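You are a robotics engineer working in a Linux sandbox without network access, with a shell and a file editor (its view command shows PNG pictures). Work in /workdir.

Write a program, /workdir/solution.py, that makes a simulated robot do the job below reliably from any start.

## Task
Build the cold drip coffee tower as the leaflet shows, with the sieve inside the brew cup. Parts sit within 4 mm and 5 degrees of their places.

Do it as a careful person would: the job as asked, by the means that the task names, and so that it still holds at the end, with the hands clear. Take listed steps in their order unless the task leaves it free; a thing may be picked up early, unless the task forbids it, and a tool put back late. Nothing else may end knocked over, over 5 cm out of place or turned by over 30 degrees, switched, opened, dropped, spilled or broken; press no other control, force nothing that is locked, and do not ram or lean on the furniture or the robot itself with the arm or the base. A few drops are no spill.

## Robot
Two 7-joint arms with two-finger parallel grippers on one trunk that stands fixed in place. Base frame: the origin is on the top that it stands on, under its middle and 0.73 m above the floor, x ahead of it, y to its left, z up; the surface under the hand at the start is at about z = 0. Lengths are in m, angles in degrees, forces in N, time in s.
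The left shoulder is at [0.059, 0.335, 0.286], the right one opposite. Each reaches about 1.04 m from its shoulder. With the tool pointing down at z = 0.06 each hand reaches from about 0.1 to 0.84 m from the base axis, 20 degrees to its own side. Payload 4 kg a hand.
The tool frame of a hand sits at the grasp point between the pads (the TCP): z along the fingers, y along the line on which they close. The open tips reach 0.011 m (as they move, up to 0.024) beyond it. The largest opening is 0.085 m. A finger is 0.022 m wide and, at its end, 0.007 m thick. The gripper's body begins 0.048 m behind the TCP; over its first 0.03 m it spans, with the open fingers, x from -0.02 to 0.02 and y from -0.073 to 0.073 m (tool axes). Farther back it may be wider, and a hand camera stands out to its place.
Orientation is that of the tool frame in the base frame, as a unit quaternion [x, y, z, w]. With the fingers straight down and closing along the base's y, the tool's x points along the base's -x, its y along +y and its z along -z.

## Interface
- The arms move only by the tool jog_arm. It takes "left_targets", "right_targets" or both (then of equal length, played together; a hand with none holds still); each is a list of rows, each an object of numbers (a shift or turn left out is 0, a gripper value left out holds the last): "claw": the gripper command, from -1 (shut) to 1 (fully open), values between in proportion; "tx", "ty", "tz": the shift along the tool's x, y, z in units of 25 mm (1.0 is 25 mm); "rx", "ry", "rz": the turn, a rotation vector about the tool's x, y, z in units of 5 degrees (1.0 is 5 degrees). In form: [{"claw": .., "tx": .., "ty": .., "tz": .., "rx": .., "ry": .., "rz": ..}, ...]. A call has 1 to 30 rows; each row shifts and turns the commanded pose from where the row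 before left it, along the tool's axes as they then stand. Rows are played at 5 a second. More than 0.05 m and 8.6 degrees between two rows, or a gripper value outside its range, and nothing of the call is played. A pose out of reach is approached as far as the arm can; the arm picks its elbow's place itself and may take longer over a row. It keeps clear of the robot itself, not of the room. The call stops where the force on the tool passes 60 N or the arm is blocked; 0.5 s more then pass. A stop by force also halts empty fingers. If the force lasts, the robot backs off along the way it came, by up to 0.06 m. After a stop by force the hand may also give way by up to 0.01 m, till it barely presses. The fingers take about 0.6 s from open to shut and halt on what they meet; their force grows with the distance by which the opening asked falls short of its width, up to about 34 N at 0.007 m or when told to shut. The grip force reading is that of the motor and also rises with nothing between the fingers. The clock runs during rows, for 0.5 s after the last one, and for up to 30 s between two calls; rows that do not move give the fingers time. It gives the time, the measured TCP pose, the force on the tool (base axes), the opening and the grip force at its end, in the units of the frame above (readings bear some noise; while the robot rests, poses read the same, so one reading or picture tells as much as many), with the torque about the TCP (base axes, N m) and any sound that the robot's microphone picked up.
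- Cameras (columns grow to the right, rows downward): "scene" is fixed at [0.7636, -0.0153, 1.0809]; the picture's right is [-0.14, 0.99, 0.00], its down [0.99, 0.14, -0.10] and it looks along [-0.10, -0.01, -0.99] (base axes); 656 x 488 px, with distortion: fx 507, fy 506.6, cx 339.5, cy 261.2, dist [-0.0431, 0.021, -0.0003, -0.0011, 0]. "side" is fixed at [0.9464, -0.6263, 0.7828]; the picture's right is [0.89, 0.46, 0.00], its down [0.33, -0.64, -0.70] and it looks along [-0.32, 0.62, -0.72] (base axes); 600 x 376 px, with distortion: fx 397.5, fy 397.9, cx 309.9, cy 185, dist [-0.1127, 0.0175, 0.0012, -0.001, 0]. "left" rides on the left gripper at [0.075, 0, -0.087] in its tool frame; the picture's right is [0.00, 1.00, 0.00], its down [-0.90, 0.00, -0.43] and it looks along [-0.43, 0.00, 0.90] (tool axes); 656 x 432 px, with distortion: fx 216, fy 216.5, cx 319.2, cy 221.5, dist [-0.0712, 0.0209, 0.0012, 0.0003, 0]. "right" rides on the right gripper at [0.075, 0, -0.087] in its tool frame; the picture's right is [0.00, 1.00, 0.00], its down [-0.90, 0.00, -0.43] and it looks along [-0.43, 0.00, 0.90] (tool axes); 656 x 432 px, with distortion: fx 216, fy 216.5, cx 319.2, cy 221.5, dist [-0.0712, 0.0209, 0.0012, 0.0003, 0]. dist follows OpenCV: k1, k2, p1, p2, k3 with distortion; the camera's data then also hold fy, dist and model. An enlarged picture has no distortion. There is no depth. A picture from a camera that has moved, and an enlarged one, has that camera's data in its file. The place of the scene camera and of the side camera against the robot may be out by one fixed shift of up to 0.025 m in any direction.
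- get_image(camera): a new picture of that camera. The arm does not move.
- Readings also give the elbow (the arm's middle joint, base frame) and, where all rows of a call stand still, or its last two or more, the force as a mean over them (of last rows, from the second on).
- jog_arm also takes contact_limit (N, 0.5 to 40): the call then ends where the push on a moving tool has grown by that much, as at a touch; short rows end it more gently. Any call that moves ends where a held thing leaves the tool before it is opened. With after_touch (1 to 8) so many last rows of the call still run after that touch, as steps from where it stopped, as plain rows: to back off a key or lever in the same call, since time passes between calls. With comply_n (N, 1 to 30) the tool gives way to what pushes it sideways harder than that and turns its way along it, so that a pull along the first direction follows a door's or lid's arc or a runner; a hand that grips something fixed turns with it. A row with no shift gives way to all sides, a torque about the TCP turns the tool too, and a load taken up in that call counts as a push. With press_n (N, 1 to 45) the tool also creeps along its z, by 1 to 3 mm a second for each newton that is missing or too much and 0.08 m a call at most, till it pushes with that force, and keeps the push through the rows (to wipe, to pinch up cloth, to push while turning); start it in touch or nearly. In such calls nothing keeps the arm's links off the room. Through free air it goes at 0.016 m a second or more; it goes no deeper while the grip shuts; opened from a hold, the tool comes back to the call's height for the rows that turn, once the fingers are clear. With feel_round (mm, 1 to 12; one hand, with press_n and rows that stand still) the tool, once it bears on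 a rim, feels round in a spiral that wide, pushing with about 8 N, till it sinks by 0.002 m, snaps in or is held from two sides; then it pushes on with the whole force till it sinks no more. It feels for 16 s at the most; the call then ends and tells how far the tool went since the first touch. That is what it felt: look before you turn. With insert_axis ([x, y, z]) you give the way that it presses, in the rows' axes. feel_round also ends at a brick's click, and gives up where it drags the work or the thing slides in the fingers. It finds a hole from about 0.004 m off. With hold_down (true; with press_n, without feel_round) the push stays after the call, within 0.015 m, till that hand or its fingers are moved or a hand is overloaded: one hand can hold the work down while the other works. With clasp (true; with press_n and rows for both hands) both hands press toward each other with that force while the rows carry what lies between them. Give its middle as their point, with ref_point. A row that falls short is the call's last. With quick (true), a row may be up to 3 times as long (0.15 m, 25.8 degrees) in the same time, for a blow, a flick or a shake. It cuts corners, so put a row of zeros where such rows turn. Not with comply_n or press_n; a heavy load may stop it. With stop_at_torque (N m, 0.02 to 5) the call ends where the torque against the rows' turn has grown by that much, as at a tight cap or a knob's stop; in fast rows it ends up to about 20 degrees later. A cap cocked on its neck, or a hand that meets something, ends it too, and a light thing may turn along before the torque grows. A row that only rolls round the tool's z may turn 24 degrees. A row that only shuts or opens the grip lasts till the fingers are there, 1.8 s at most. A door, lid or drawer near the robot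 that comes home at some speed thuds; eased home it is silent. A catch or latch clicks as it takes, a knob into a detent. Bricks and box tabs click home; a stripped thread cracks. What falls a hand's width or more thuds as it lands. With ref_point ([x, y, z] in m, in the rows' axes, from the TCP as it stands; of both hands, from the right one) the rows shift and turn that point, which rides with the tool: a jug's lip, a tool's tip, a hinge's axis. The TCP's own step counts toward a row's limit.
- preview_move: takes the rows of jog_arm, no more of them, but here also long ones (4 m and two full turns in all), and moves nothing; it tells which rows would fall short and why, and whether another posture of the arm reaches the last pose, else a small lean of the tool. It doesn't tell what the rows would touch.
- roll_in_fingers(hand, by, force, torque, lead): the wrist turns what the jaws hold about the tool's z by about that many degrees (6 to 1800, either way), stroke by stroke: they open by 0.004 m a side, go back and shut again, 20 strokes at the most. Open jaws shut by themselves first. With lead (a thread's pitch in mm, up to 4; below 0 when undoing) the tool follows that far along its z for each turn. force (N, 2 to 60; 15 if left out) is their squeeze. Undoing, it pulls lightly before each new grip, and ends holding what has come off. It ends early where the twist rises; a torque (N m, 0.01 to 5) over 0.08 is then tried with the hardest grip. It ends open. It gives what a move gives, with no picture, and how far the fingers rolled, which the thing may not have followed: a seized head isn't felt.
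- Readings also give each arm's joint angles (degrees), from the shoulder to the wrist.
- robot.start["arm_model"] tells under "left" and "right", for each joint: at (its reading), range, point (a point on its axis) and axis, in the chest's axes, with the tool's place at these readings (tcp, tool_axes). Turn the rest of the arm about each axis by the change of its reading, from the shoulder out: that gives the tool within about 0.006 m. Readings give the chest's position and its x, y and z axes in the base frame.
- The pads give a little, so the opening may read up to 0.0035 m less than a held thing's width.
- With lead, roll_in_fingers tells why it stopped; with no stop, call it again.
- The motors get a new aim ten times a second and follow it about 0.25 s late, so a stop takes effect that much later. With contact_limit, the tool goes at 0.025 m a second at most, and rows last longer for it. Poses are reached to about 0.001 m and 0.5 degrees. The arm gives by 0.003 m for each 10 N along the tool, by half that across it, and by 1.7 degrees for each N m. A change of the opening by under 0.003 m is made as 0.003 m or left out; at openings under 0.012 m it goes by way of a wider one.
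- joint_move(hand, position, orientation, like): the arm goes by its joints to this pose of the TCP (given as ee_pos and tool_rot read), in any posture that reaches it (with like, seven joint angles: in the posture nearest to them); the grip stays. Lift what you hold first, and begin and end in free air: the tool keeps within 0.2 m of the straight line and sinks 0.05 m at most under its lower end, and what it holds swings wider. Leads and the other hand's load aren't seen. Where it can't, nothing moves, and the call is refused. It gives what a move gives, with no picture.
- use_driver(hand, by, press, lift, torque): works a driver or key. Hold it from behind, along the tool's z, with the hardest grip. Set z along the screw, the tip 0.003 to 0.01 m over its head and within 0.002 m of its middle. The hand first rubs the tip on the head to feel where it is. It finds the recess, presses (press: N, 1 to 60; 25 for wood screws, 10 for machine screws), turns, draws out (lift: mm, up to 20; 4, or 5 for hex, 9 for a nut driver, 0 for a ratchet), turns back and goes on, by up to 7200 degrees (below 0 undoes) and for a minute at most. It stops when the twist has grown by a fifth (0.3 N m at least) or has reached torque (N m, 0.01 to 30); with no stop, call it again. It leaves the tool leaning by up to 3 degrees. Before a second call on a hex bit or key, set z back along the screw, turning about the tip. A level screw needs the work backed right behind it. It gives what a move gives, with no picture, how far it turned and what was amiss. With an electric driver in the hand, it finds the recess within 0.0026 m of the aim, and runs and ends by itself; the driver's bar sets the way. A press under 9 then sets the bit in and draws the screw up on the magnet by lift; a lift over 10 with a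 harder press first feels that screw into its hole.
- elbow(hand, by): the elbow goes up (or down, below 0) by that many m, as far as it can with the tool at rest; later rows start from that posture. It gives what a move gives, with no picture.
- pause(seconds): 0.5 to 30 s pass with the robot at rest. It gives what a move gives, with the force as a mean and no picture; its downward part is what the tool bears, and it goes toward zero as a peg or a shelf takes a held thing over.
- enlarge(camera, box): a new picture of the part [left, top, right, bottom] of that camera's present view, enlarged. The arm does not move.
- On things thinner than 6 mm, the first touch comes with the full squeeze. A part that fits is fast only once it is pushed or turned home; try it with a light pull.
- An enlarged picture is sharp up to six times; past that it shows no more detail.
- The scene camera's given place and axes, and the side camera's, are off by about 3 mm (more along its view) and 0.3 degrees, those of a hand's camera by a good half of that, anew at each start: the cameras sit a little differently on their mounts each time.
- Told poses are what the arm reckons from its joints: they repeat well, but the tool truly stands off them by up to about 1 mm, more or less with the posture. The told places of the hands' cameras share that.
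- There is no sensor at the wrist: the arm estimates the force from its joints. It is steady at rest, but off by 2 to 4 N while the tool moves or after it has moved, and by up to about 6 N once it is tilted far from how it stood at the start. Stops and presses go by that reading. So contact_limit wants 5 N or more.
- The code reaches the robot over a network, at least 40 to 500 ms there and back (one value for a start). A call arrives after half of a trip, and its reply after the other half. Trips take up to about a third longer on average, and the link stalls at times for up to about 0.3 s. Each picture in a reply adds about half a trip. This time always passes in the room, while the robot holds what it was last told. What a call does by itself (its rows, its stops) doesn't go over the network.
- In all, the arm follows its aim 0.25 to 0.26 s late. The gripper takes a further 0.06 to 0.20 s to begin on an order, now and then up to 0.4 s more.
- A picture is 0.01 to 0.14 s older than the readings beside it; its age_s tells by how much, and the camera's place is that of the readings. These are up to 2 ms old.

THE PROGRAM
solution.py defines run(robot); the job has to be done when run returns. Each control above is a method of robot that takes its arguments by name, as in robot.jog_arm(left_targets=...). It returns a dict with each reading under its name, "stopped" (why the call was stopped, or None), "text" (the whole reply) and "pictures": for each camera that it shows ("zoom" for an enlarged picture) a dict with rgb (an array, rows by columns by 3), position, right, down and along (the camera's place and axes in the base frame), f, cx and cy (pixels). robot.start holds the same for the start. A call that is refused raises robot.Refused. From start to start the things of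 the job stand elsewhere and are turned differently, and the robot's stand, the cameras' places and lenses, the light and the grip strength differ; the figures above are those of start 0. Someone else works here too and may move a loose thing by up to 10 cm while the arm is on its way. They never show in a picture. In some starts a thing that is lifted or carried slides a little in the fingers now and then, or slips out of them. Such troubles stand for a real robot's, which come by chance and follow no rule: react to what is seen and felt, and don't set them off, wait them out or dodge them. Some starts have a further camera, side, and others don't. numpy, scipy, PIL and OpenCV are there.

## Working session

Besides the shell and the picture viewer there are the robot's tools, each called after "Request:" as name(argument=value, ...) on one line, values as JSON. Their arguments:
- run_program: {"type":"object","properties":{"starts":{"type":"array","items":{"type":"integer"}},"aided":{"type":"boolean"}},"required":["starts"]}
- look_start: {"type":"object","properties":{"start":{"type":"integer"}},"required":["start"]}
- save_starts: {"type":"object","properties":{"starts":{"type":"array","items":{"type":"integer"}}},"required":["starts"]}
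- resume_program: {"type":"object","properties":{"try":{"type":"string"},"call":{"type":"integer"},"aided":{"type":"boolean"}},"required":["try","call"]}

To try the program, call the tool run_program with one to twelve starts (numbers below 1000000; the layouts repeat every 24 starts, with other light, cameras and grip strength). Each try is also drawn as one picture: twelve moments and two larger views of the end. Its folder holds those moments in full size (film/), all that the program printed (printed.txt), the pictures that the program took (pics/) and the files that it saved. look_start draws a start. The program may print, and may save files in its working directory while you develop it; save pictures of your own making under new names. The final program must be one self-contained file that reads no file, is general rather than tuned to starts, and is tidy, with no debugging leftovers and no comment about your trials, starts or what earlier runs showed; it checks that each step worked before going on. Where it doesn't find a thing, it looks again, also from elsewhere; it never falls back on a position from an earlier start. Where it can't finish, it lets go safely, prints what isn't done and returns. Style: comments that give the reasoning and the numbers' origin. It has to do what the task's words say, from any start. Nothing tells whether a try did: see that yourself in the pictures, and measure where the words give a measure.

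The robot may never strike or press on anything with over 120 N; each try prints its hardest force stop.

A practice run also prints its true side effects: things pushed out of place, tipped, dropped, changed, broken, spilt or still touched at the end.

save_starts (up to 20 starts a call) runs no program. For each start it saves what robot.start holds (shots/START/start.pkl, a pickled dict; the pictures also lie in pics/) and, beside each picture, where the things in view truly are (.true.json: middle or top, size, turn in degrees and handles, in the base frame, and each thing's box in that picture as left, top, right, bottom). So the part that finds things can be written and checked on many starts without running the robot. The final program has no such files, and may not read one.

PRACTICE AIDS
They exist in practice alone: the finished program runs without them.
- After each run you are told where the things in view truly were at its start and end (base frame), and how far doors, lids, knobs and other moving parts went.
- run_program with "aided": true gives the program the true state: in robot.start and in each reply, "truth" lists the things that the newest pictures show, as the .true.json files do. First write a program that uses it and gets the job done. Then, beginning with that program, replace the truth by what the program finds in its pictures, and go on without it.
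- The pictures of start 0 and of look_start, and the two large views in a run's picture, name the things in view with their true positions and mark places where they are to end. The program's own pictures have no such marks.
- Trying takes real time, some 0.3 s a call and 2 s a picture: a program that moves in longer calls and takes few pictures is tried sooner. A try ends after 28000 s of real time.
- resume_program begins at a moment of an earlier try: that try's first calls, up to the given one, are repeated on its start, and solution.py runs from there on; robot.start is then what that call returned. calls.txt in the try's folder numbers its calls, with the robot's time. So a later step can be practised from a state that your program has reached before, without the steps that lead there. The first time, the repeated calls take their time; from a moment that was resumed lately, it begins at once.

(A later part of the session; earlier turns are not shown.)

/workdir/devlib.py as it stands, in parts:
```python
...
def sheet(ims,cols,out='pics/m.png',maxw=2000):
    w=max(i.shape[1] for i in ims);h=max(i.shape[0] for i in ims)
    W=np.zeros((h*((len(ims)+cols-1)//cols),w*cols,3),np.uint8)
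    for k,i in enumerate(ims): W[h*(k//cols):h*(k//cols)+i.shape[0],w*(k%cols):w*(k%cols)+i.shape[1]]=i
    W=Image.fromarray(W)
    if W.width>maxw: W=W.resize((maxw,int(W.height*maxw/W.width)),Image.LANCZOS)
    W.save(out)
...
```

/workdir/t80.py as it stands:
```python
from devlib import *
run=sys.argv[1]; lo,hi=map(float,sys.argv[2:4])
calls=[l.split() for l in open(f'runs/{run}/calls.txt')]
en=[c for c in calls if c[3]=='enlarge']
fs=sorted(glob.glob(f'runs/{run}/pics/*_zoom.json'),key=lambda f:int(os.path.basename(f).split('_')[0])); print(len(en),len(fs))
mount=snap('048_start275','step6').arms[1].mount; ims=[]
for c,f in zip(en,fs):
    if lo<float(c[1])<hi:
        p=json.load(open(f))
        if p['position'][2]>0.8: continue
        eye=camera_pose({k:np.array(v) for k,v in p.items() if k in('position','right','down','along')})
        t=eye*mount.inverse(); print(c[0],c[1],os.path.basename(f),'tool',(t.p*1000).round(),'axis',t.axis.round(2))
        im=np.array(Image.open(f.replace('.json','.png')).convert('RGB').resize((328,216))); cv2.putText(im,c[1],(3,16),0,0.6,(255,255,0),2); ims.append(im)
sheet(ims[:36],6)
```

View /workdir/pics/m.png

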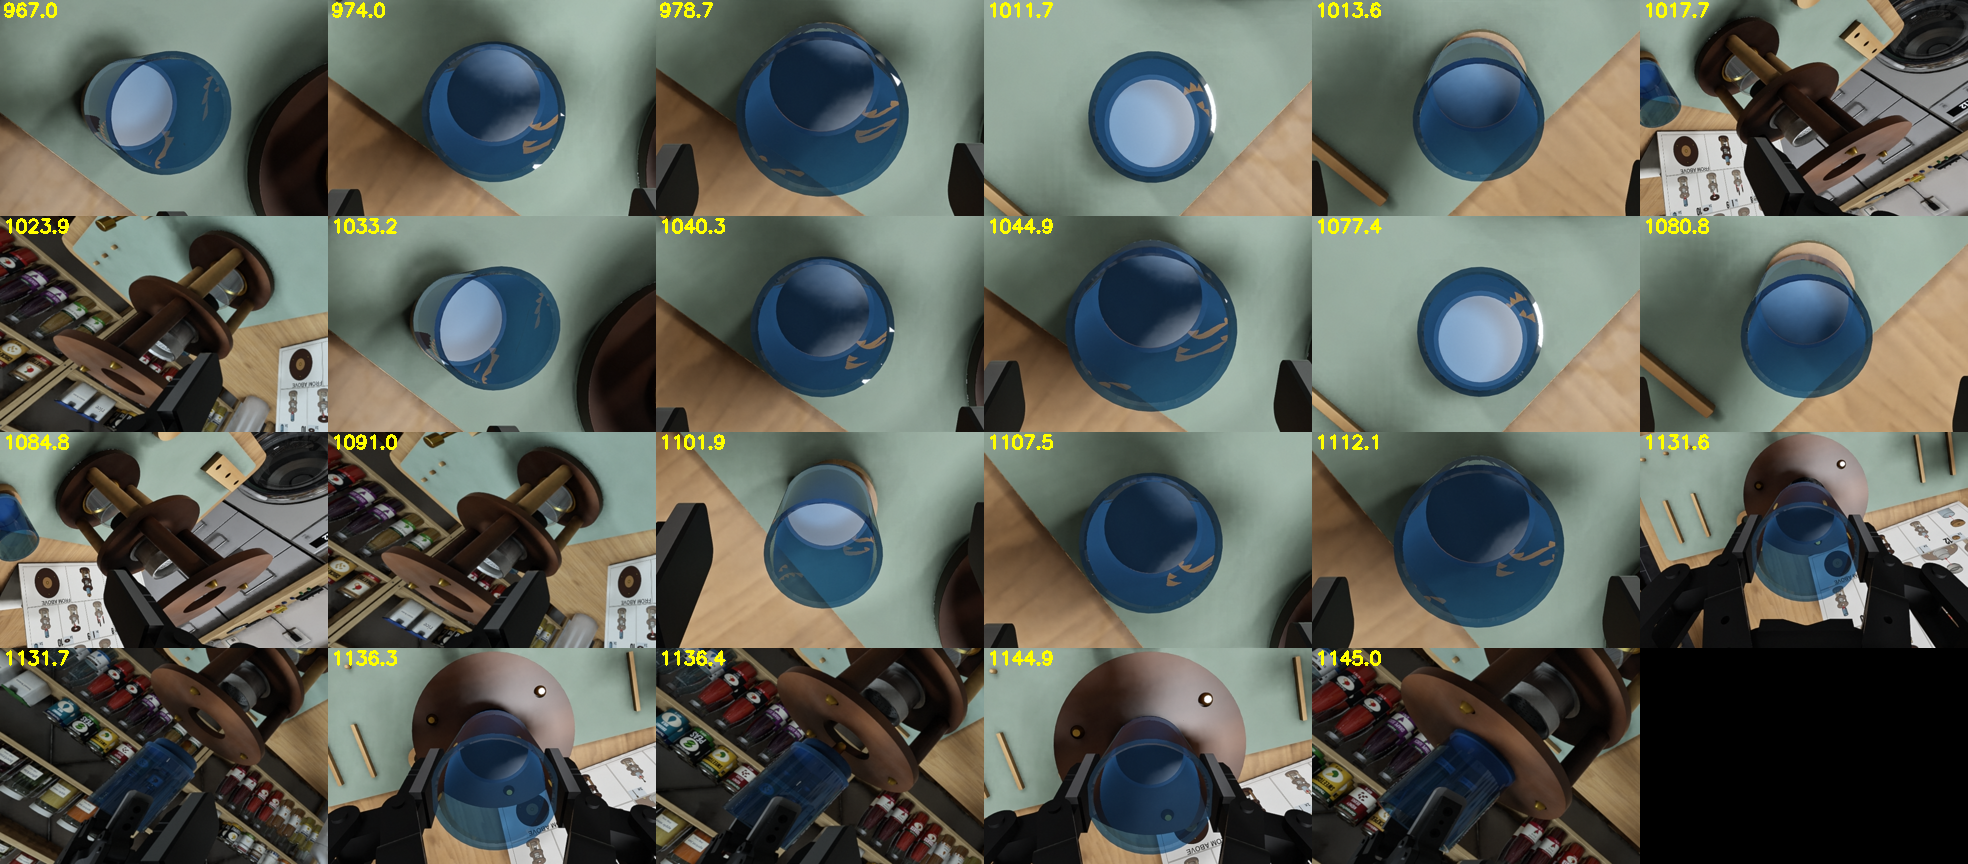

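Request:
run_program(starts=[326,327,328,329,330,331])

```text
start 326: the program ran to its end; ended at 2221 s after 1357 calls; force stops 0; side effects: none; picture: runs/059_start326/film.png
truly, at the start (base frame, m): long post middle [0.695, -0.175, 0.085], turned 90.0 degrees; short post middle [0.695, 0.325, 0.058], turned 90.0 degrees; long post middle [0.695, -0.235, 0.085], turned 90.0 degrees; short post middle [0.695, 0.385, 0.058], turned 90.0 degrees; long post middle [0.695, -0.295, 0.085], turned 90.0 degrees; short post middle [0.695, 0.445, 0.058], turned 90.0 degrees; wooden ring middle [0.525, -0.245, 0.023], turned 90.0 degrees; wooden ring middle [0.525, 0.395, 0.023], turned 90.0 degrees; small carafe middle [0.463, -0.112, 0.049], turned 143.0 degrees; steel brew cup middle [0.61, -0.091, 0.038], turned 8.0 degrees; coffee sieve middle [0.719, 0.013, 0.03], turned -130.0 degrees; white drip dish middle [0.613, 0.266, 0.019], turned 90.0 degrees; blue water reservoir middle [0.48, 0.24, 0.061], turned 90.0 degrees; reservoir lid middle [0.713, 0.19, 0.018], turned 44.0 degrees; brass valve rod middle [0.704, 0.126, 0.057], turned 90.0 degrees; tower base middle [0.55, 0.075, 0.021], turned 90.0 degrees
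truly, at the end (base frame, m): long post middle [0.58, 0.023, 0.09], turned 84.0 degrees; short post middle [0.511, 0.085, 0.163], turned 5.0 degrees; long post middle [0.58, 0.127, 0.09], turned 157.0 degrees; short post middle [0.584, 0.03, 0.203], turned 32.0 degrees; long post middle [0.49, 0.074, 0.09], turned 128.0 degrees; short post middle [0.493, 0.081, 0.203], turned 72.0 degrees; wooden ring middle [0.556, 0.086, 0.231], turned -29.0 degrees; wooden ring middle [0.55, 0.075, 0.148], turned 90.0 degrees; small carafe middle [0.551, 0.074, 0.069], turned 158.0 degrees; steel brew cup middle [0.551, 0.075, 0.15], turned 23.0 degrees; coffee sieve middle [0.55, 0.075, 0.146], turned -135.0 degrees; white drip dish middle [0.552, 0.075, 0.184], turned 76.0 degrees; blue water reservoir middle [0.48, 0.24, 0.061], turned 90.0 degrees; reservoir lid middle [0.713, 0.19, 0.018], turned 44.0 degrees; brass valve rod middle [0.704, 0.126, 0.057], turned 90.0 degrees
Trouble: the carafe slipped out of the fingers.
Trouble: the ring does not sit right.
Trouble: the ring does not sit right.
Trouble: the ring does not sit right.
Trouble: the ring does not sit right.
Trouble: the ring does not sit right.
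Trouble: the ring does not sit right.
Trouble: the ring does not sit right.
Trouble: the ring does not sit right.
Trouble: the ring does not sit right.
Trouble: the ring is not in its place.
Trouble: the ring does not sit right.
Trouble: the ring does not sit right.
Trouble: the ring does not sit right.
Trouble: the ring does not sit right.
Not in place: ring, reservoir, lid, rod.

start 327: the program ran to its end; ended at 1071 s after 702 calls; force stops 0; side effects: none; picture: runs/059_start327/film.png
truly, at the start (base frame, m): long post middle [0.695, -0.225, 0.085], turned 90.0 degrees; short post middle [0.695, 0.275, 0.058], turned 90.0 degrees; long post middle [0.695, -0.285, 0.085], turned 90.0 degrees; short post middle [0.695, 0.335, 0.058], turned 90.0 degrees; long post middle [0.695, -0.345, 0.085], turned 90.0 degrees; short post middle [0.695, 0.395, 0.058], turned 90.0 degrees; wooden ring middle [0.525, -0.295, 0.023], turned 90.0 degrees; wooden ring middle [0.525, 0.345, 0.023], turned 90.0 degrees; small carafe middle [0.462, -0.169, 0.049], turned -80.0 degrees; steel brew cup middle [0.59, -0.14, 0.038], turned 90.0 degrees; coffee sieve middle [0.73, -0.079, 0.03], turned -59.0 degrees; white drip dish middle [0.589, 0.174, 0.019], turned 50.0 degrees; blue water reservoir middle [0.48, 0.19, 0.061], turned 90.0 degrees; reservoir lid middle [0.729, 0.203, 0.018], turned 118.0 degrees; brass valve rod middle [0.704, 0.076, 0.057], turned 90.0 degrees; coffee tower leaflet middle [0.269, -0.137, 0.133], turned 93.0 degrees
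truly, at the end (base frame, m): long post middle [0.49, 0.025, 0.09], turned 112.0 degrees; short post middle [0.579, -0.026, 0.202], turned 30.0 degrees; long post middle [0.58, 0.077, 0.09], turned 97.0 degrees; short post middle [0.49, 0.025, 0.202], turned 60.0 degrees; long post middle [0.579, -0.026, 0.09], turned 150.0 degrees; short post middle [0.58, 0.077, 0.202], turned 30.0 degrees; wooden ring middle [0.549, 0.026, 0.242], turned 90.0 degrees; wooden ring middle [0.55, 0.026, 0.148], turned -30.0 degrees; small carafe middle [0.55, 0.025, 0.069], turned -66.0 degrees; steel brew cup middle [0.549, 0.026, 0.15], turned 105.0 degrees; coffee sieve middle [0.549, 0.025, 0.146], turned -41.0 degrees; white drip dish middle [0.549, 0.026, 0.184], turned -32.0 degrees; blue water reservoir middle [0.549, 0.027, 0.269], turned 30.0 degrees; reservoir lid middle [0.548, 0.028, 0.324], turned 95.0 degrees; brass valve rod middle [0.548, 0.027, 0.302], turned 120.0 degrees
The tower is built.

start 328: the program ran to its end; ended at 1250 s after 747 calls; force stops 0; side effects: none; picture: runs/059_start328/film.png
truly, at the start (base frame, m): long post middle [0.695, -0.275, 0.085], turned 90.0 degrees; short post middle [0.695, 0.225, 0.058], turned 90.0 degrees; long post middle [0.695, -0.335, 0.085], turned 90.0 degrees; short post middle [0.695, 0.285, 0.058], turned 90.0 degrees; long post middle [0.695, -0.395, 0.085], turned 90.0 degrees; short post middle [0.695, 0.345, 0.058], turned 90.0 degrees; wooden ring middle [0.525, -0.345, 0.023], turned 90.0 degrees; wooden ring middle [0.525, 0.295, 0.023], turned 90.0 degrees; small carafe middle [0.46, -0.207, 0.049], turned -172.0 degrees; steel brew cup middle [0.59, -0.19, 0.038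], turned 90.0 degrees; coffee sieve middle [0.728, -0.052, 0.03], turned -92.0 degrees; white drip dish middle [0.567, 0.154, 0.019], turned 3.0 degrees; blue water reservoir middle [0.48, 0.14, 0.061], turned 90.0 degrees; reservoir lid middle [0.713, 0.119, 0.018], turned 150.0 degrees; brass valve rod middle [0.704, 0.026, 0.057], turned 90.0 degrees; coffee tower leaflet middle [0.283, -0.223, 0.133], turned 84.0 degrees
truly, at the end (base frame, m): long post middle [0.58, -0.077, 0.09], turned 135.0 degrees; short post middle [0.58, -0.077, 0.202], turned 30.0 degrees; long post middle [0.49, -0.025, 0.09], turned 134.0 degrees; short post middle [0.58, 0.027, 0.202], turned 38.0 degrees; long post middle [0.58, 0.027, 0.09], turned 165.0 degrees; short post middle [0.49, -0.025, 0.202], turned 53.0 degrees; wooden ring middle [0.55, -0.025, 0.148], turned 90.0 degrees; wooden ring middle [0.55, -0.025, 0.242], turned -150.0 degrees; small carafe middle [0.55, -0.025, 0.069], turned -150.0 degrees; steel brew cup middle [0.55, -0.025, 0.15], turned 105.0 degrees; coffee sieve middle [0.55, -0.025, 0.146], turned -92.0 degrees; white drip dish middle [0.549, -0.024, 0.184], turned -19.0 degrees; blue water reservoir middle [0.549, -0.025, 0.269], turned 22.0 degrees; reservoir lid middle [0.549, -0.024, 0.324], turned 165.0 degrees; brass valve rod middle [0.549, -0.024, 0.302], turned 113.0 degrees; coffee tower leaflet middle [0.283, -0.223, 0.133], turned 84.0 degrees
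Trouble: the ring slipped out of the fingers.
The tower is built.

start 329: the program ran to its end; ended at 2404 s after 927 calls; force stops 0; side effects: none; picture: runs/059_start329/film.png
truly, at the start (base frame, m): long post middle [0.695, -0.275, 0.085], turned 90.0 degrees; short post middle [0.695, 0.225, 0.058], turned 90.0 degrees; long post middle [0.695, -0.335, 0.085], turned 90.0 degrees; short post middle [0.695, 0.285, 0.058], turned 90.0 degrees; long post middle [0.695, -0.395, 0.085], turned 90.0 degrees; short post middle [0.695, 0.345, 0.058], turned 90.0 degrees; wooden ring middle [0.525, -0.345, 0.023], turned 90.0 degrees; wooden ring middle [0.525, 0.295, 0.023], turned 90.0 degrees; small carafe middle [0.466, -0.169, 0.049], turned -135.0 degrees; steel brew cup middle [0.581, -0.162, 0.038], turned 140.0 degrees; coffee sieve middle [0.69, -0.216, 0.03], turned 107.0 degrees; white drip dish middle [0.633, 0.116, 0.019], turned -24.0 degrees; blue water reservoir middle [0.48, 0.14, 0.061], turned 90.0 degrees; reservoir lid middle [0.726, 0.087, 0.018], turned 162.0 degrees; brass valve rod middle [0.704, 0.026, 0.057], turned 90.0 degrees; tower base middle [0.55, -0.025, 0.021], turned 90.0 degrees
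truly, at the end (base frame, m): long post middle [0.49, -0.025, 0.09], turned 120.0 degrees; short post middle [0.58, 0.027, 0.202], turned 67.0 degrees; long post middle [0.58, -0.077, 0.09], turned 150.0 degrees; short post middle [0.58, -0.077, 0.202], turned 107.0 degrees; long post middle [0.58, 0.027, 0.09], turned 127.0 degrees; short post middle [0.446, -0.018, 0.019], turned -33.0 degrees; wooden ring middle [0.551, -0.025, 0.148], turned 90.0 degrees; wooden ring middle [0.525, 0.295, 0.023], turned 90.0 degrees; small carafe middle [0.549, -0.025, 0.069], turned -127.0 degrees; steel brew cup middle [0.551, -0.026, 0.15], turned 129.0 degrees; coffee sieve middle [0.55, -0.025, 0.146], turned 123.0 degrees; white drip dish middle [0.551, -0.025, 0.184], turned -38.0 degrees; blue water reservoir middle [0.643, 0.159, 0.038], turned 90.0 degrees; reservoir lid middle [0.726, 0.087, 0.018], turned 162.0 degrees; brass valve rod middle [0.704, 0.026, 0.057], turned 90.0 degrees; coffee tower leaflet middle [0.258, -0.224, 0.133], turned 93.0 degrees
Trouble: the short post slipped out of the fingers.
Trouble: the short post had to be pushed into the open.
Trouble: the short post had to be pushed into the open.
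Trouble: the short post could not be taken as it lay.
Trouble: the short post had to be pushed into the open.
Trouble: the short post had to be pushed into the open.
Trouble: the short post had to be pushed into the open.
Trouble: the short post had to be pushed into the open.
Trouble: the short post had to be pushed into the open.
Trouble: the short post had to be pushed into the open.
Trouble: the short post had to be pushed into the open.
Trouble: the short post had to be pushed into the open.
Trouble: the short post had to be pushed into the open.
Trouble: the short post could not be taken as it lay.
Trouble: the short post could not be taken as it lay.
Not in place: short post, ring, reservoir, lid, rod.

start 330: the program ran to its end; ended at 1172 s after 731 calls; force stops 0; side effects: none; picture: runs/059_start330/film.png
truly, at the start (base frame, m): long post middle [0.695, -0.275, 0.085], turned 90.0 degrees; short post middle [0.695, 0.225, 0.058], turned 90.0 degrees; long post middle [0.695, -0.335, 0.085], turned 90.0 degrees; short post middle [0.695, 0.285, 0.058], turned 90.0 degrees; long post middle [0.695, -0.395, 0.085], turned 90.0 degrees; short post middle [0.695, 0.345, 0.058], turned 90.0 degrees; wooden ring middle [0.525, -0.345, 0.023], turned 90.0 degrees; wooden ring middle [0.525, 0.295, 0.023], turned 90.0 degrees; small carafe middle [0.514, -0.173, 0.049], turned 140.0 degrees; steel brew cup middle [0.624, -0.21, 0.038], turned -79.0 degrees; coffee sieve middle [0.733, -0.169, 0.03], turned 116.0 degrees; white drip dish middle [0.578, 0.114, 0.019], turned -87.0 degrees; blue water reservoir middle [0.48, 0.14, 0.061], turned 90.0 degrees; reservoir lid middle [0.735, -0.032, 0.018], turned -80.0 degrees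; brass valve rod middle [0.704, 0.026, 0.057], turned 90.0 degrees; coffee tower leaflet middle [0.275, -0.211, 0.133], turned 88.0 degrees
truly, at the end (base frame, m): long post middle [0.49, -0.025, 0.09], turned 120.0 degrees; short post middle [0.58, -0.076, 0.202], turned 52.0 degrees; long post middle [0.58, -0.077, 0.09], turned 150.0 degrees; short post middle [0.49, -0.026, 0.202], turned 60.0 degrees; long post middle [0.58, 0.027, 0.09], turned 135.0 degrees; short post middle [0.58, 0.027, 0.202], turned 94.0 degrees; wooden ring middle [0.55, -0.025, 0.148], turned 90.0 degrees; wooden ring middle [0.55, -0.025, 0.242], turned 90.0 degrees; small carafe middle [0.549, -0.025, 0.069], turned 155.0 degrees; steel brew cup middle [0.55, -0.026, 0.15], turned -57.0 degrees; coffee sieve middle [0.551, -0.025, 0.146], turned 130.0 degrees; white drip dish middle [0.55, -0.026, 0.184], turned -64.0 degrees; blue water reservoir middle [0.55, -0.025, 0.269], turned 22.0 degrees; reservoir lid middle [0.55, -0.025, 0.324], turned -117.0 degrees; brass valve rod middle [0.55, -0.025, 0.302], turned 124.0 degrees; coffee tower leaflet middle [0.275, -0.211, 0.133], turned 88.0 degrees
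Trouble: the short post has slid far in the fingers.
Trouble: the short post slipped out of the fingers.
The tower is built.

start 331: the program ran to its end; ended at 1209 s after 743 calls; force stops 0; side effects: none; picture: runs/059_start331/film.png
truly, at the start (base frame, m): long post middle [0.695, -0.275, 0.085], turned 90.0 degrees; short post middle [0.695, 0.225, 0.058], turned 90.0 degrees; long post middle [0.695, -0.335, 0.085], turned 90.0 degrees; short post middle [0.695, 0.285, 0.058], turned 90.0 degrees; long post middle [0.695, -0.395, 0.085], turned 90.0 degrees; short post middle [0.695, 0.345, 0.058], turned 90.0 degrees; wooden ring middle [0.525, -0.345, 0.023], turned 90.0 degrees; wooden ring middle [0.525, 0.295, 0.023], turned 90.0 degrees; small carafe middle [0.502, -0.206, 0.049], turned -80.0 degrees; steel brew cup middle [0.59, -0.19, 0.038], turned 90.0 degrees; coffee sieve middle [0.676, -0.075, 0.03], turned 65.0 degrees; white drip dish middle [0.562, 0.17, 0.019], turned -175.0 degrees; blue water reservoir middle [0.48, 0.14, 0.061], turned 90.0 degrees; reservoir lid middle [0.665, 0.16, 0.018], turned -168.0 degrees; brass valve rod middle [0.704, 0.026, 0.057], turned 90.0 degrees; coffee tower leaflet middle [0.275, -0.228, 0.133], turned 89.0 degrees
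truly, at the end (base frame, m): long post middle [0.49, -0.025, 0.09], turned 127.0 degrees; short post middle [0.58, -0.077, 0.202], turned 29.0 degrees; long post middle [0.58, -0.077, 0.09], turned 149.0 degrees; short post middle [0.49, -0.025, 0.202], turned 52.0 degrees; long post middle [0.58, 0.026, 0.09], turned 128.0 degrees; short post middle [0.58, 0.026, 0.202], turned 89.0 degrees; wooden ring middle [0.55, -0.025, 0.148], turned 90.0 degrees; wooden ring middle [0.55, -0.025, 0.242], turned 90.0 degrees; small carafe middle [0.55, -0.025, 0.069], turned -67.0 degrees; steel brew cup middle [0.55, -0.025, 0.15], turned 105.0 degrees; coffee sieve middle [0.549, -0.024, 0.146], turned 87.0 degrees; white drip dish middle [0.55, -0.025, 0.184], turned 163.0 degrees; blue water reservoir middle [0.549, -0.025, 0.269], turned 14.0 degrees; reservoir lid middle [0.548, -0.024, 0.324], turned -144.0 degrees; brass valve rod middle [0.548, -0.024, 0.302], turned 112.0 degrees; coffee tower leaflet middle [0.275, -0.228, 0.133], turned 89.0 degrees
Trouble: the carafe slipped out of the fingers.
The tower is built.
```

```bash
cd /workdir && md5sum solution.py && ls runs/059_start326/film runs/059_start329/film && python t80.py 059_start326 640 1010
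```

```text
e907b88e74a19651c96954876c152721  solution.py
runs/059_start326/film:
00_0s.png
01_61s.png
02_153s.png
03_216s.png
04_341s.png
05_536s.png
06_819s.png
07_1068s.png
08_1316s.png
09_1540s.png
10_1899s.png
11_2221s.png

runs/059_start329/film:
00_0s.png
01_62s.png
02_137s.png
03_221s.png
04_345s.png
05_534s.png
06_738s.png
07_967s.png
08_1227s.png
09_1559s.png
10_1960s.png
11_2404s.png
592 592
366 660.0 407_zoom.json tool [542. 262. 149.] axis [ 0. -0. -1.]
370 664.6 412_zoom.json tool [612. 264. 129.] axis [-0.    0.01 -1.  ]
371 665.3 413_zoom.json tool [613. 264. 129.] axis [ 0.    0.01 -1.  ]
375 670.5 417_zoom.json tool [616. 265.  89.] axis [-0.  0. -1.]
386 692.6 428_zoom.json tool [552.  74. 242.] axis [ 0.  0. -1.]
387 693.0 429_zoom.json tool [ 433. -155.  268.] axis [ 0.14  0.58 -0.8 ]
391 699.1 434_zoom.json tool [553.  75. 218.] axis [-0.   -0.01 -1.  ]
392 699.5 435_zoom.json tool [ 433. -155.  268.] axis [ 0.14  0.58 -0.8 ]
396 705.4 439_zoom.json tool [553.  74. 204.] axis [-0.   -0.01 -1.  ]
397 705.7 440_zoom.json tool [ 433. -155.  268.] axis [ 0.14  0.58 -0.8 ]
402 714.5 445_zoom.json tool [552.  76. 294.] axis [-0.   -0.01 -1.  ]
403 714.8 446_zoom.json tool [ 433. -155.  268.] axis [ 0.14  0.58 -0.8 ]
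414 734.1 457_zoom.json tool [635. 321. 197.] axis [ 0.1   0.1  -0.99]
416 736.6 460_zoom.json tool [684. 371. 176.] axis [ 0.11  0.1  -0.99]
417 737.4 461_zoom.json tool [684. 371. 177.] axis [ 0.11  0.1  -0.99]
422 743.6 466_zoom.json tool [691. 380. 138.] axis [ 0.1   0.1  -0.99]
433 768.5 477_zoom.json tool [582.  22. 276.] axis [ 0.13 -0.05 -0.99]
434 768.8 478_zoom.json tool [ 466. -206.  259.] axis [ 0.16  0.62 -0.77]
438 774.8 482_zoom.json tool [581.  23. 251.] axis [ 0.13 -0.06 -0.99]
439 775.2 483_zoom.json tool [ 466. -206.  259.] axis [ 0.16  0.62 -0.77]
444 782.6 489_zoom.json tool [579.  22. 232.] axis [ 0.13 -0.05 -0.99]
445 783.0 490_zoom.json tool [ 466. -206.  259.] axis [ 0.16  0.62 -0.77]
449 790.6 494_zoom.json tool [568.  27. 321.] axis [ 0.13 -0.05 -0.99]
450 790.9 495_zoom.json tool [ 466. -206.  259.] axis [ 0.16  0.62 -0.77]
460 807.7 505_zoom.json tool [624. 320. 198.] axis [-0. -0. -1.]
462 810.0 507_zoom.json tool [695. 321. 178.] axis [ 0.01 -0.   -1.  ]
463 810.7 508_zoom.json tool [695. 321. 178.] axis [ 0.01 -0.   -1.  ]
467 815.8 512_zoom.json tool [698. 324. 138.] axis [-0.01 -0.   -1.  ]
478 836.7 524_zoom.json tool [581. 126. 275.] axis [ 0.  0. -1.]
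479 837.1 525_zoom.json tool [ 598. -131.  257.] axis [-0.18  0.61 -0.77]
482 842.0 528_zoom.json tool [582. 126. 256.] axis [ 0.   -0.01 -1.  ]
483 842.4 529_zoom.json tool [ 598. -131.  257.] axis [-0.18  0.61 -0.77]
488 850.2 534_zoom.json tool [582. 126. 237.] axis [ 0. -0. -1.]
489 850.6 535_zoom.json tool [ 598. -131.  257.] axis [-0.18  0.61 -0.77]
493 858.3 539_zoom.json tool [583. 126. 327.] axis [-0.   -0.01 -1.  ]
494 858.6 540_zoom.json tool [ 598. -131.  257.] axis [-0.18  0.61 -0.77]
505 875.8 552_zoom.json tool [625. 439. 198.] axis [ 0.  0. -1.]
507 878.1 554_zoom.json tool [694. 440. 177.] axis [ 0.   -0.01 -1.  ]
512 884.6 559_zoom.json tool [698. 444. 139.] axis [-0.01  0.   -1.  ]
521 904.2 568_zoom.json tool [491.  73. 273.] axis [ 0. -0. -1.]
522 904.6 569_zoom.json tool [ 437. -178.  256.] axis [-0.01  0.63 -0.77]
526 910.7 574_zoom.json tool [491.  73. 251.] axis [-0.01 -0.   -1.  ]
527 911.0 575_zoom.json tool [ 437. -178.  256.] axis [-0.01  0.63 -0.77]
532 918.8 580_zoom.json tool [490.  73. 233.] axis [-0. -0. -1.]
533 919.2 581_zoom.json tool [ 437. -178.  256.] axis [-0.01  0.63 -0.77]
537 927.0 585_zoom.json tool [490.  73. 322.] axis [-0. -0. -1.]
538 927.4 586_zoom.json tool [ 437. -178.  256.] axis [-0.01  0.63 -0.77]
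548 944.1 596_zoom.json tool [ 454. -234.  140.] axis [-0. -0. -1.]
550 946.4 598_zoom.json tool [ 503. -283.  120.] axis [ 0.  0. -1.]
555 953.0 603_zoom.json tool [ 503. -289.   79.] axis [-0.    0.01 -1.  ]
568 979.7 617_zoom.json tool [531.  32. 293.] axis [-0.  0. -1.]
569 980.1 618_zoom.json tool [580. 341. 311.] axis [ 0.12 -0.67 -0.74]
572 985.4 621_zoom.json tool [529.  33. 269.] axis [ 0.  0. -1.]
573 985.8 622_zoom.json tool [580. 341. 311.] axis [ 0.12 -0.67 -0.74]
577 992.6 626_zoom.json tool [530.  34. 248.] axis [-0.    0.01 -1.  ]
578 993.0 627_zoom.json tool [580. 341. 311.] axis [ 0.12 -0.67 -0.74]
583 1002.1 632_zoom.json tool [529.  32. 338.] axis [-0.    0.01 -1.  ]
584 1002.4 633_zoom.json tool [580. 341. 311.] axis [ 0.12 -0.67 -0.74]
585 1004.4 634_zoom.json tool [529.  32. 338.] axis [-0.    0.01 -1.  ]
586 1004.8 635_zoom.json tool [580. 341. 311.] axis [ 0.12 -0.67 -0.74]
```

View /workdir/runs/059_start326/film.png

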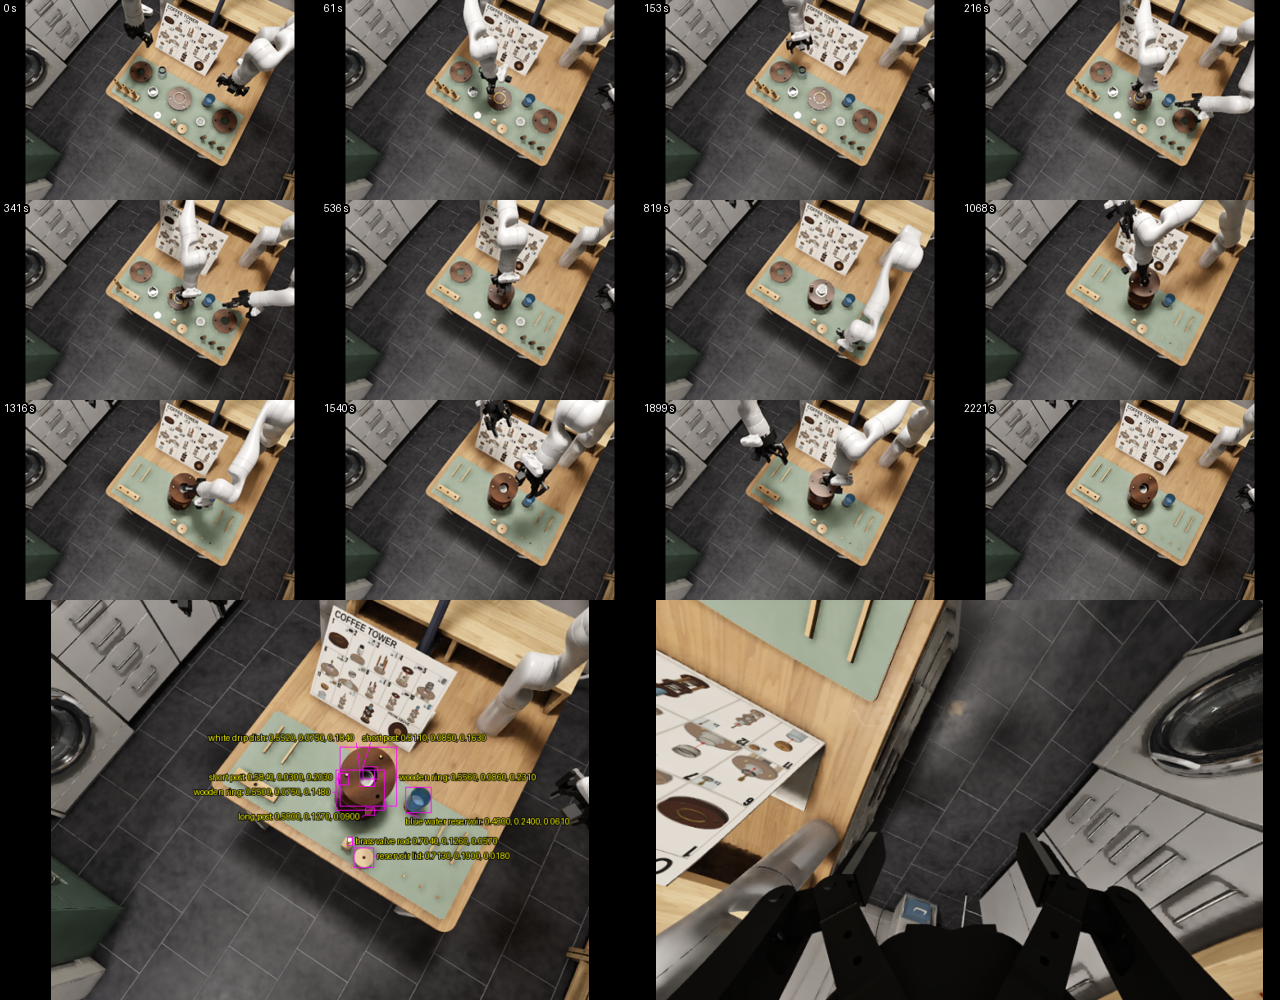

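View /workdir/runs/059_start329/film.png

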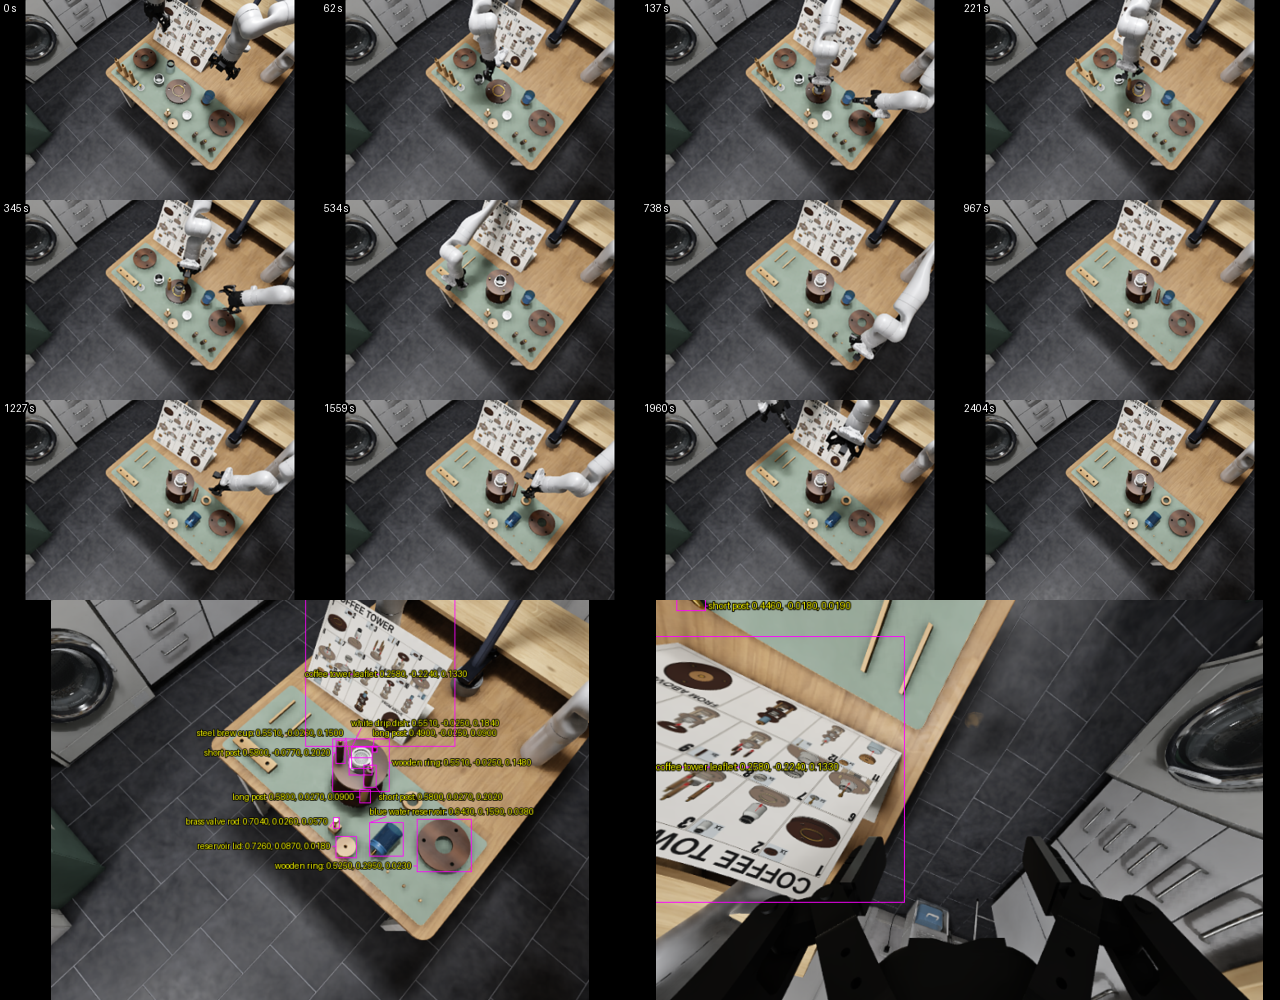

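```bash
cd /workdir && cat > t81.py <<'E'
from devlib import *
run=sys.argv[1]; ims=[]
for n in sys.argv[2:]:
    im=np.array(Image.open(f'runs/{run}/pics/{int(n):03d}_zoom.png').convert('RGB').resize((492,324)))
    im=((im/255)**0.7*255).astype(np.uint8); cv2.putText(im,n,(3,16),0,0.6,(255,255,0),2); ims.append(im)
sheet(ims,4)
E
python t81.py 059_start326 534 535 539 540 568 569 585 586 617 618 621 622 626 627 632 633; awk '$2>850 && $2<1075' runs/059_start326/calls.txt | awk '{printf "%s:%s:%s ",$1,$2,substr($4,1,3)}'
```

```text
488:850.2:enl 489:850.6:enl 490:853.2:jog 491:855.7:jog 492:858.0:jog 493:858.3:enl 494:858.6:enl 495:863.9:jog 496:867.4:jog 497:867.7:enl 498:868.1:enl 499:868.4:enl 500:868.8:enl 501:869.2:enl 502:871.1:jog 503:874.0:jog 504:875.5:elb 505:875.8:enl 506:877.8:jog 507:878.1:enl 508:879.8:jog 509:882.0:jog 510:883.1:jog 511:884.3:jog 512:884.6:enl 513:887.9:jog 514:889.0:jog 515:890.5:jog 516:893.0:jog 517:894.3:jog 518:899.0:jog 519:902.9:jog 520:904.0:jog 521:904.2:enl 522:904.6:enl 523:908.1:jog 524:909.3:jog 525:910.5:jog 526:910.7:enl 527:911.0:enl 528:913.8:jog 529:914.9:jog 530:916.1:jog 531:918.6:jog 532:918.8:enl 533:919.2:enl 534:921.9:jog 535:924.4:jog 536:926.8:jog 537:927.0:enl 538:927.4:enl 539:932.9:jog 540:936.6:jog 541:936.9:enl 542:937.2:enl 543:937.7:enl 544:938.0:enl 545:938.4:enl 546:940.6:jog 547:943.8:jog 548:944.1:enl 549:946.2:jog 550:946.4:enl 551:948.3:jog 552:950.4:jog 553:951.6:jog 554:952.8:jog 555:953.0:enl 556:956.3:jog 557:957.5:jog 558:958.7:jog 559:959.8:jog 560:961.6:jog 561:964.3:jog 562:967.0:jog 563:970.3:jog 564:973.5:jog 565:974.5:elb 566:977.9:jog 567:979.5:jog 568:979.7:enl 569:980.1:enl 570:983.9:jog 571:985.1:jog 572:985.4:enl 573:985.8:enl 574:988.5:jog 575:989.6:jog 576:992.4:jog 577:992.6:enl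 578:993.0:enl 579:995.6:jog 580:996.9:jog 581:999.5:jog 582:1001.8:jog 583:1002.1:enl 584:1002.4:enl 585:1004.4:enl 586:1004.8:enl 587:1007.7:elb 588:1010.4:jog 589:1010.7:enl 590:1011.1:enl 591:1013.1:enl 592:1013.5:enl 593:1018.1:jog 594:1019.1:elb 595:1019.4:enl 596:1019.7:enl 597:1021.7:enl 598:1022.0:enl 599:1027.1:jog 600:1028.1:elb 601:1032.3:jog 602:1032.6:enl 603:1032.9:enl 604:1033.3:enl 605:1033.6:enl 606:1034.0:enl 607:1035.8:jog 608:1039.3:jog 609:1039.5:enl 610:1041.6:jog 611:1041.8:enl 612:1046.6:jog 613:1047.8:jog 614:1048.0:enl 615:1051.3:jog 616:1052.5:jog 617:1054.3:jog 618:1057.0:jog 619:1059.1:jog 620:1061.2:jog 621:1063.2:jog 622:1067.8:jog 623:1069.1:jog 624:1069.4:enl 625:1069.7:enl 626:1073.2:jog 627:1074.4:jog 
```

View /workdir/pics/m.png

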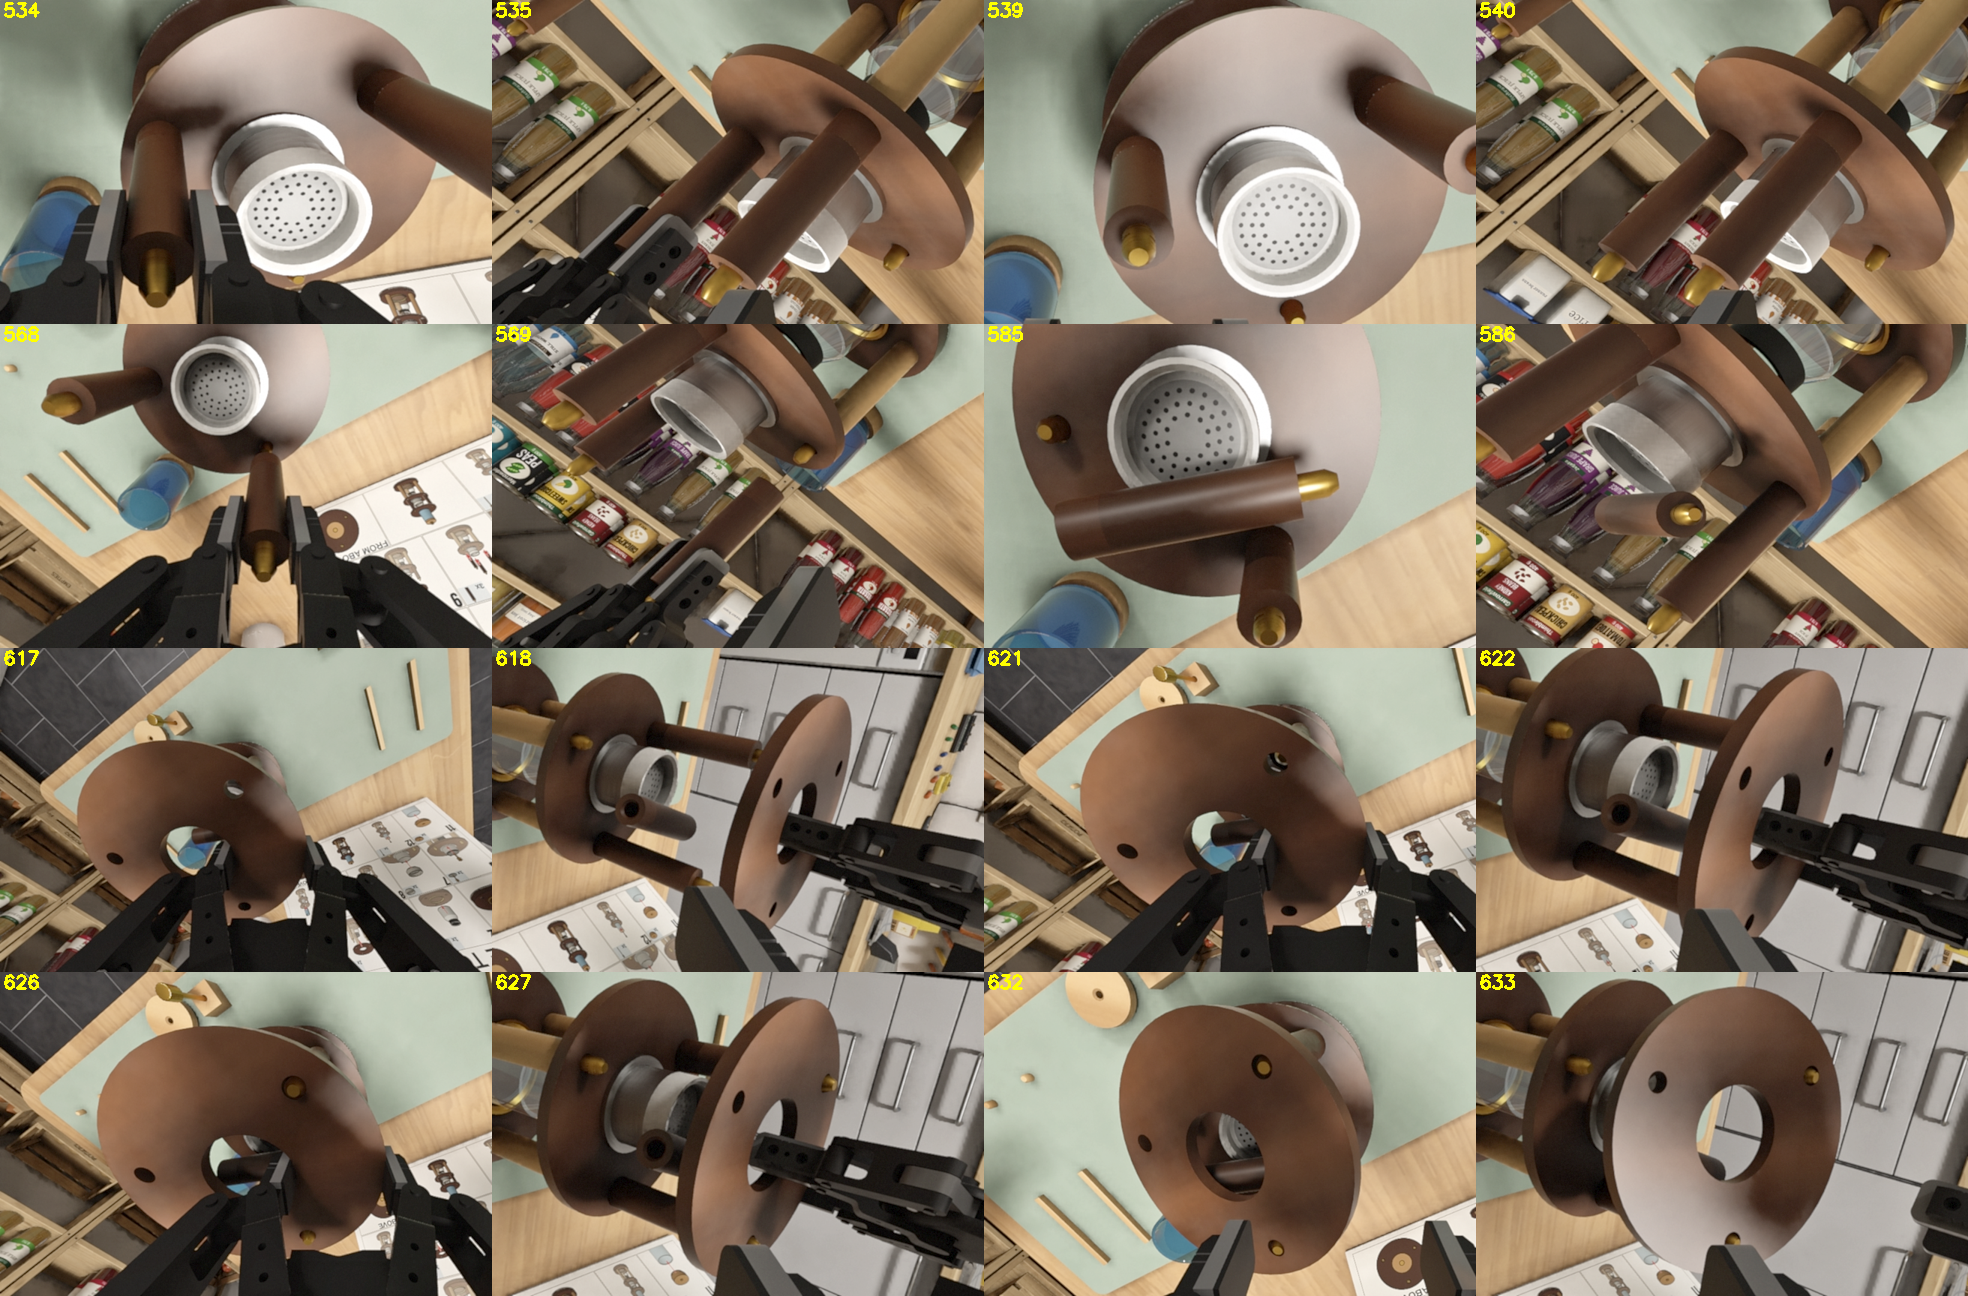

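```bash
cd /workdir && python t81.py 059_start326 568 569 574 575 580 581 585 586; sed -n 1,420p src/c_vision.py | grep -n "def \|^class " ; cat dev/drop2.py | head -40; cat res.py
```

```text
8:class Camera:
11:    def __init__(self, robot, name):
18:    def look(self, eye, points=None, hands=()):
38:class View:
41:    def __init__(self, picture, camera, hands=()):
53:    def pose(self):
57:    def project(self, points):
61:    def slopes(self, points, about):
69:    def scale(self, point):
73:    def on_level(self, pixels, z):
79:    def frames(self, points):
83:    def shows(self, points, blockers=()):
86:    def marks(self, things, others, spacing):
98:    def normals(self, points, tangents):
102:    def layers(self, shrink):
120:    def nearest_edges(self, pixels, normals, reach):
140:    def misses(self, points, tangents, about, reach):
152:def in_sight(points, eye, blockers):
159:def camera_pose(picture):
164:def tints(rgb):
170:def find_mat(view):
187:def colour_maps(rgb, mat):
189:    def above(value, limit, width):
206:class Template:
209:    def __init__(self, view, things, others, blur, coloured=False):
226:    def paint(view, things, others):
242:    def shares(self, twists):
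251:    def scores(self, twists):
255:def spans(shift, lean=(0, 0, 0), R=np.eye(3)):
261:def leeway(thing, shift, lean, spin=0):
266:def lattice(free, step, size, most=np.inf):
274:def peaks(views, things, others, free, coloured=False, count=1):
278:    def apart(twists):
281:    def rate(templates, twists):  # of equal matches the nearest wins
305:def search(views, things, others, free):
309:def spun(views, things, others):
318:def refine(views, things, others, free, reaches=(4, 3, 2, 2)):
334:def discounted(weights):
339:def agreement(views, things, others, own=False):
355:def locate_together(views, things, others, coarse, fine, coloured=False, count=3, trust=0.04):
368:def locate(views, thing, *rest, **options):
373:def right_way_round(views, thing, others):
375:    def evidence(one):
388:def calibrate(views, thing, free):
_D = dict(rng=None, done=set())
_P = {CARAFE: .3, LONG_POST: .1, RING: .25, CUP: .5, SIEVE: 1, DISH: .7, SHORT_POST: .15, RESERVOIR: .4, LID: .7, ROD: .8}
_old_put = Job.put
def _release(arm):
    log('TEXT FORCED DROP', _desc(arm.load))
    arm.jog([{'claw': float(np.clip(2 * (arm.opening + 0.006) / WIDEST - 1, -1, 1))}, {}, {}, {}, {}, {'claw': -1}, {}, {}, {}, {}, {}])
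def _put(self, arm, place):
    if _D['rng'] is None: _D['rng'] = np.random.default_rng(int(abs(self.table.foot[1]) * 1e7) + _SALT)
    step = self.steps_left()[0]; rng = _D['rng']
    if step not in _D['done'] and arm.load.shape is STEPS[step][0]:
        _D['done'].add(step)
        if rng.random() < _P[arm.load.shape]:
            tool = self.goal(arm, place); self.park(self.plan.other(arm)); mode = rng.integers(3)
            self.go(arm, tool.shifted(UP * (place.entry - place.drop + ARRIVAL)))
            if mode == 0: arm.move(arm.pose.shifted(around(1, arm.side * rng.uniform(60, 120) * DEG)[0] * rng.uniform(0.02, 0.06) + UP * 0.02))
            if mode == 1: arm.move(arm.pose.shifted(-UP * 24 * MM))
            log('TEXT mode', mode); _release(arm)
    return _old_put(self, arm, place)
Job.put = _put
_SALT = 1
# res.py RUN call : builds a dev solution.py that resumes from that snapshot
import sys,glob,base64,zlib,os
f=glob.glob(f'/workdir/runs/{sys.argv[1]}/s{int(sys.argv[2]):04d}_*.pkl')[0]
open('/workdir/dev/resume.py','w').write('_RESUME = (%d, %r, %r)\n'%(int(sys.argv[2]),base64.b64encode(zlib.compress(open(f,'rb').read())),os.path.basename(f)))
os.system('/workdir/mk.sh dev/hook.py dev/resume.py '+' '.join(sys.argv[3:])); print(f)
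```

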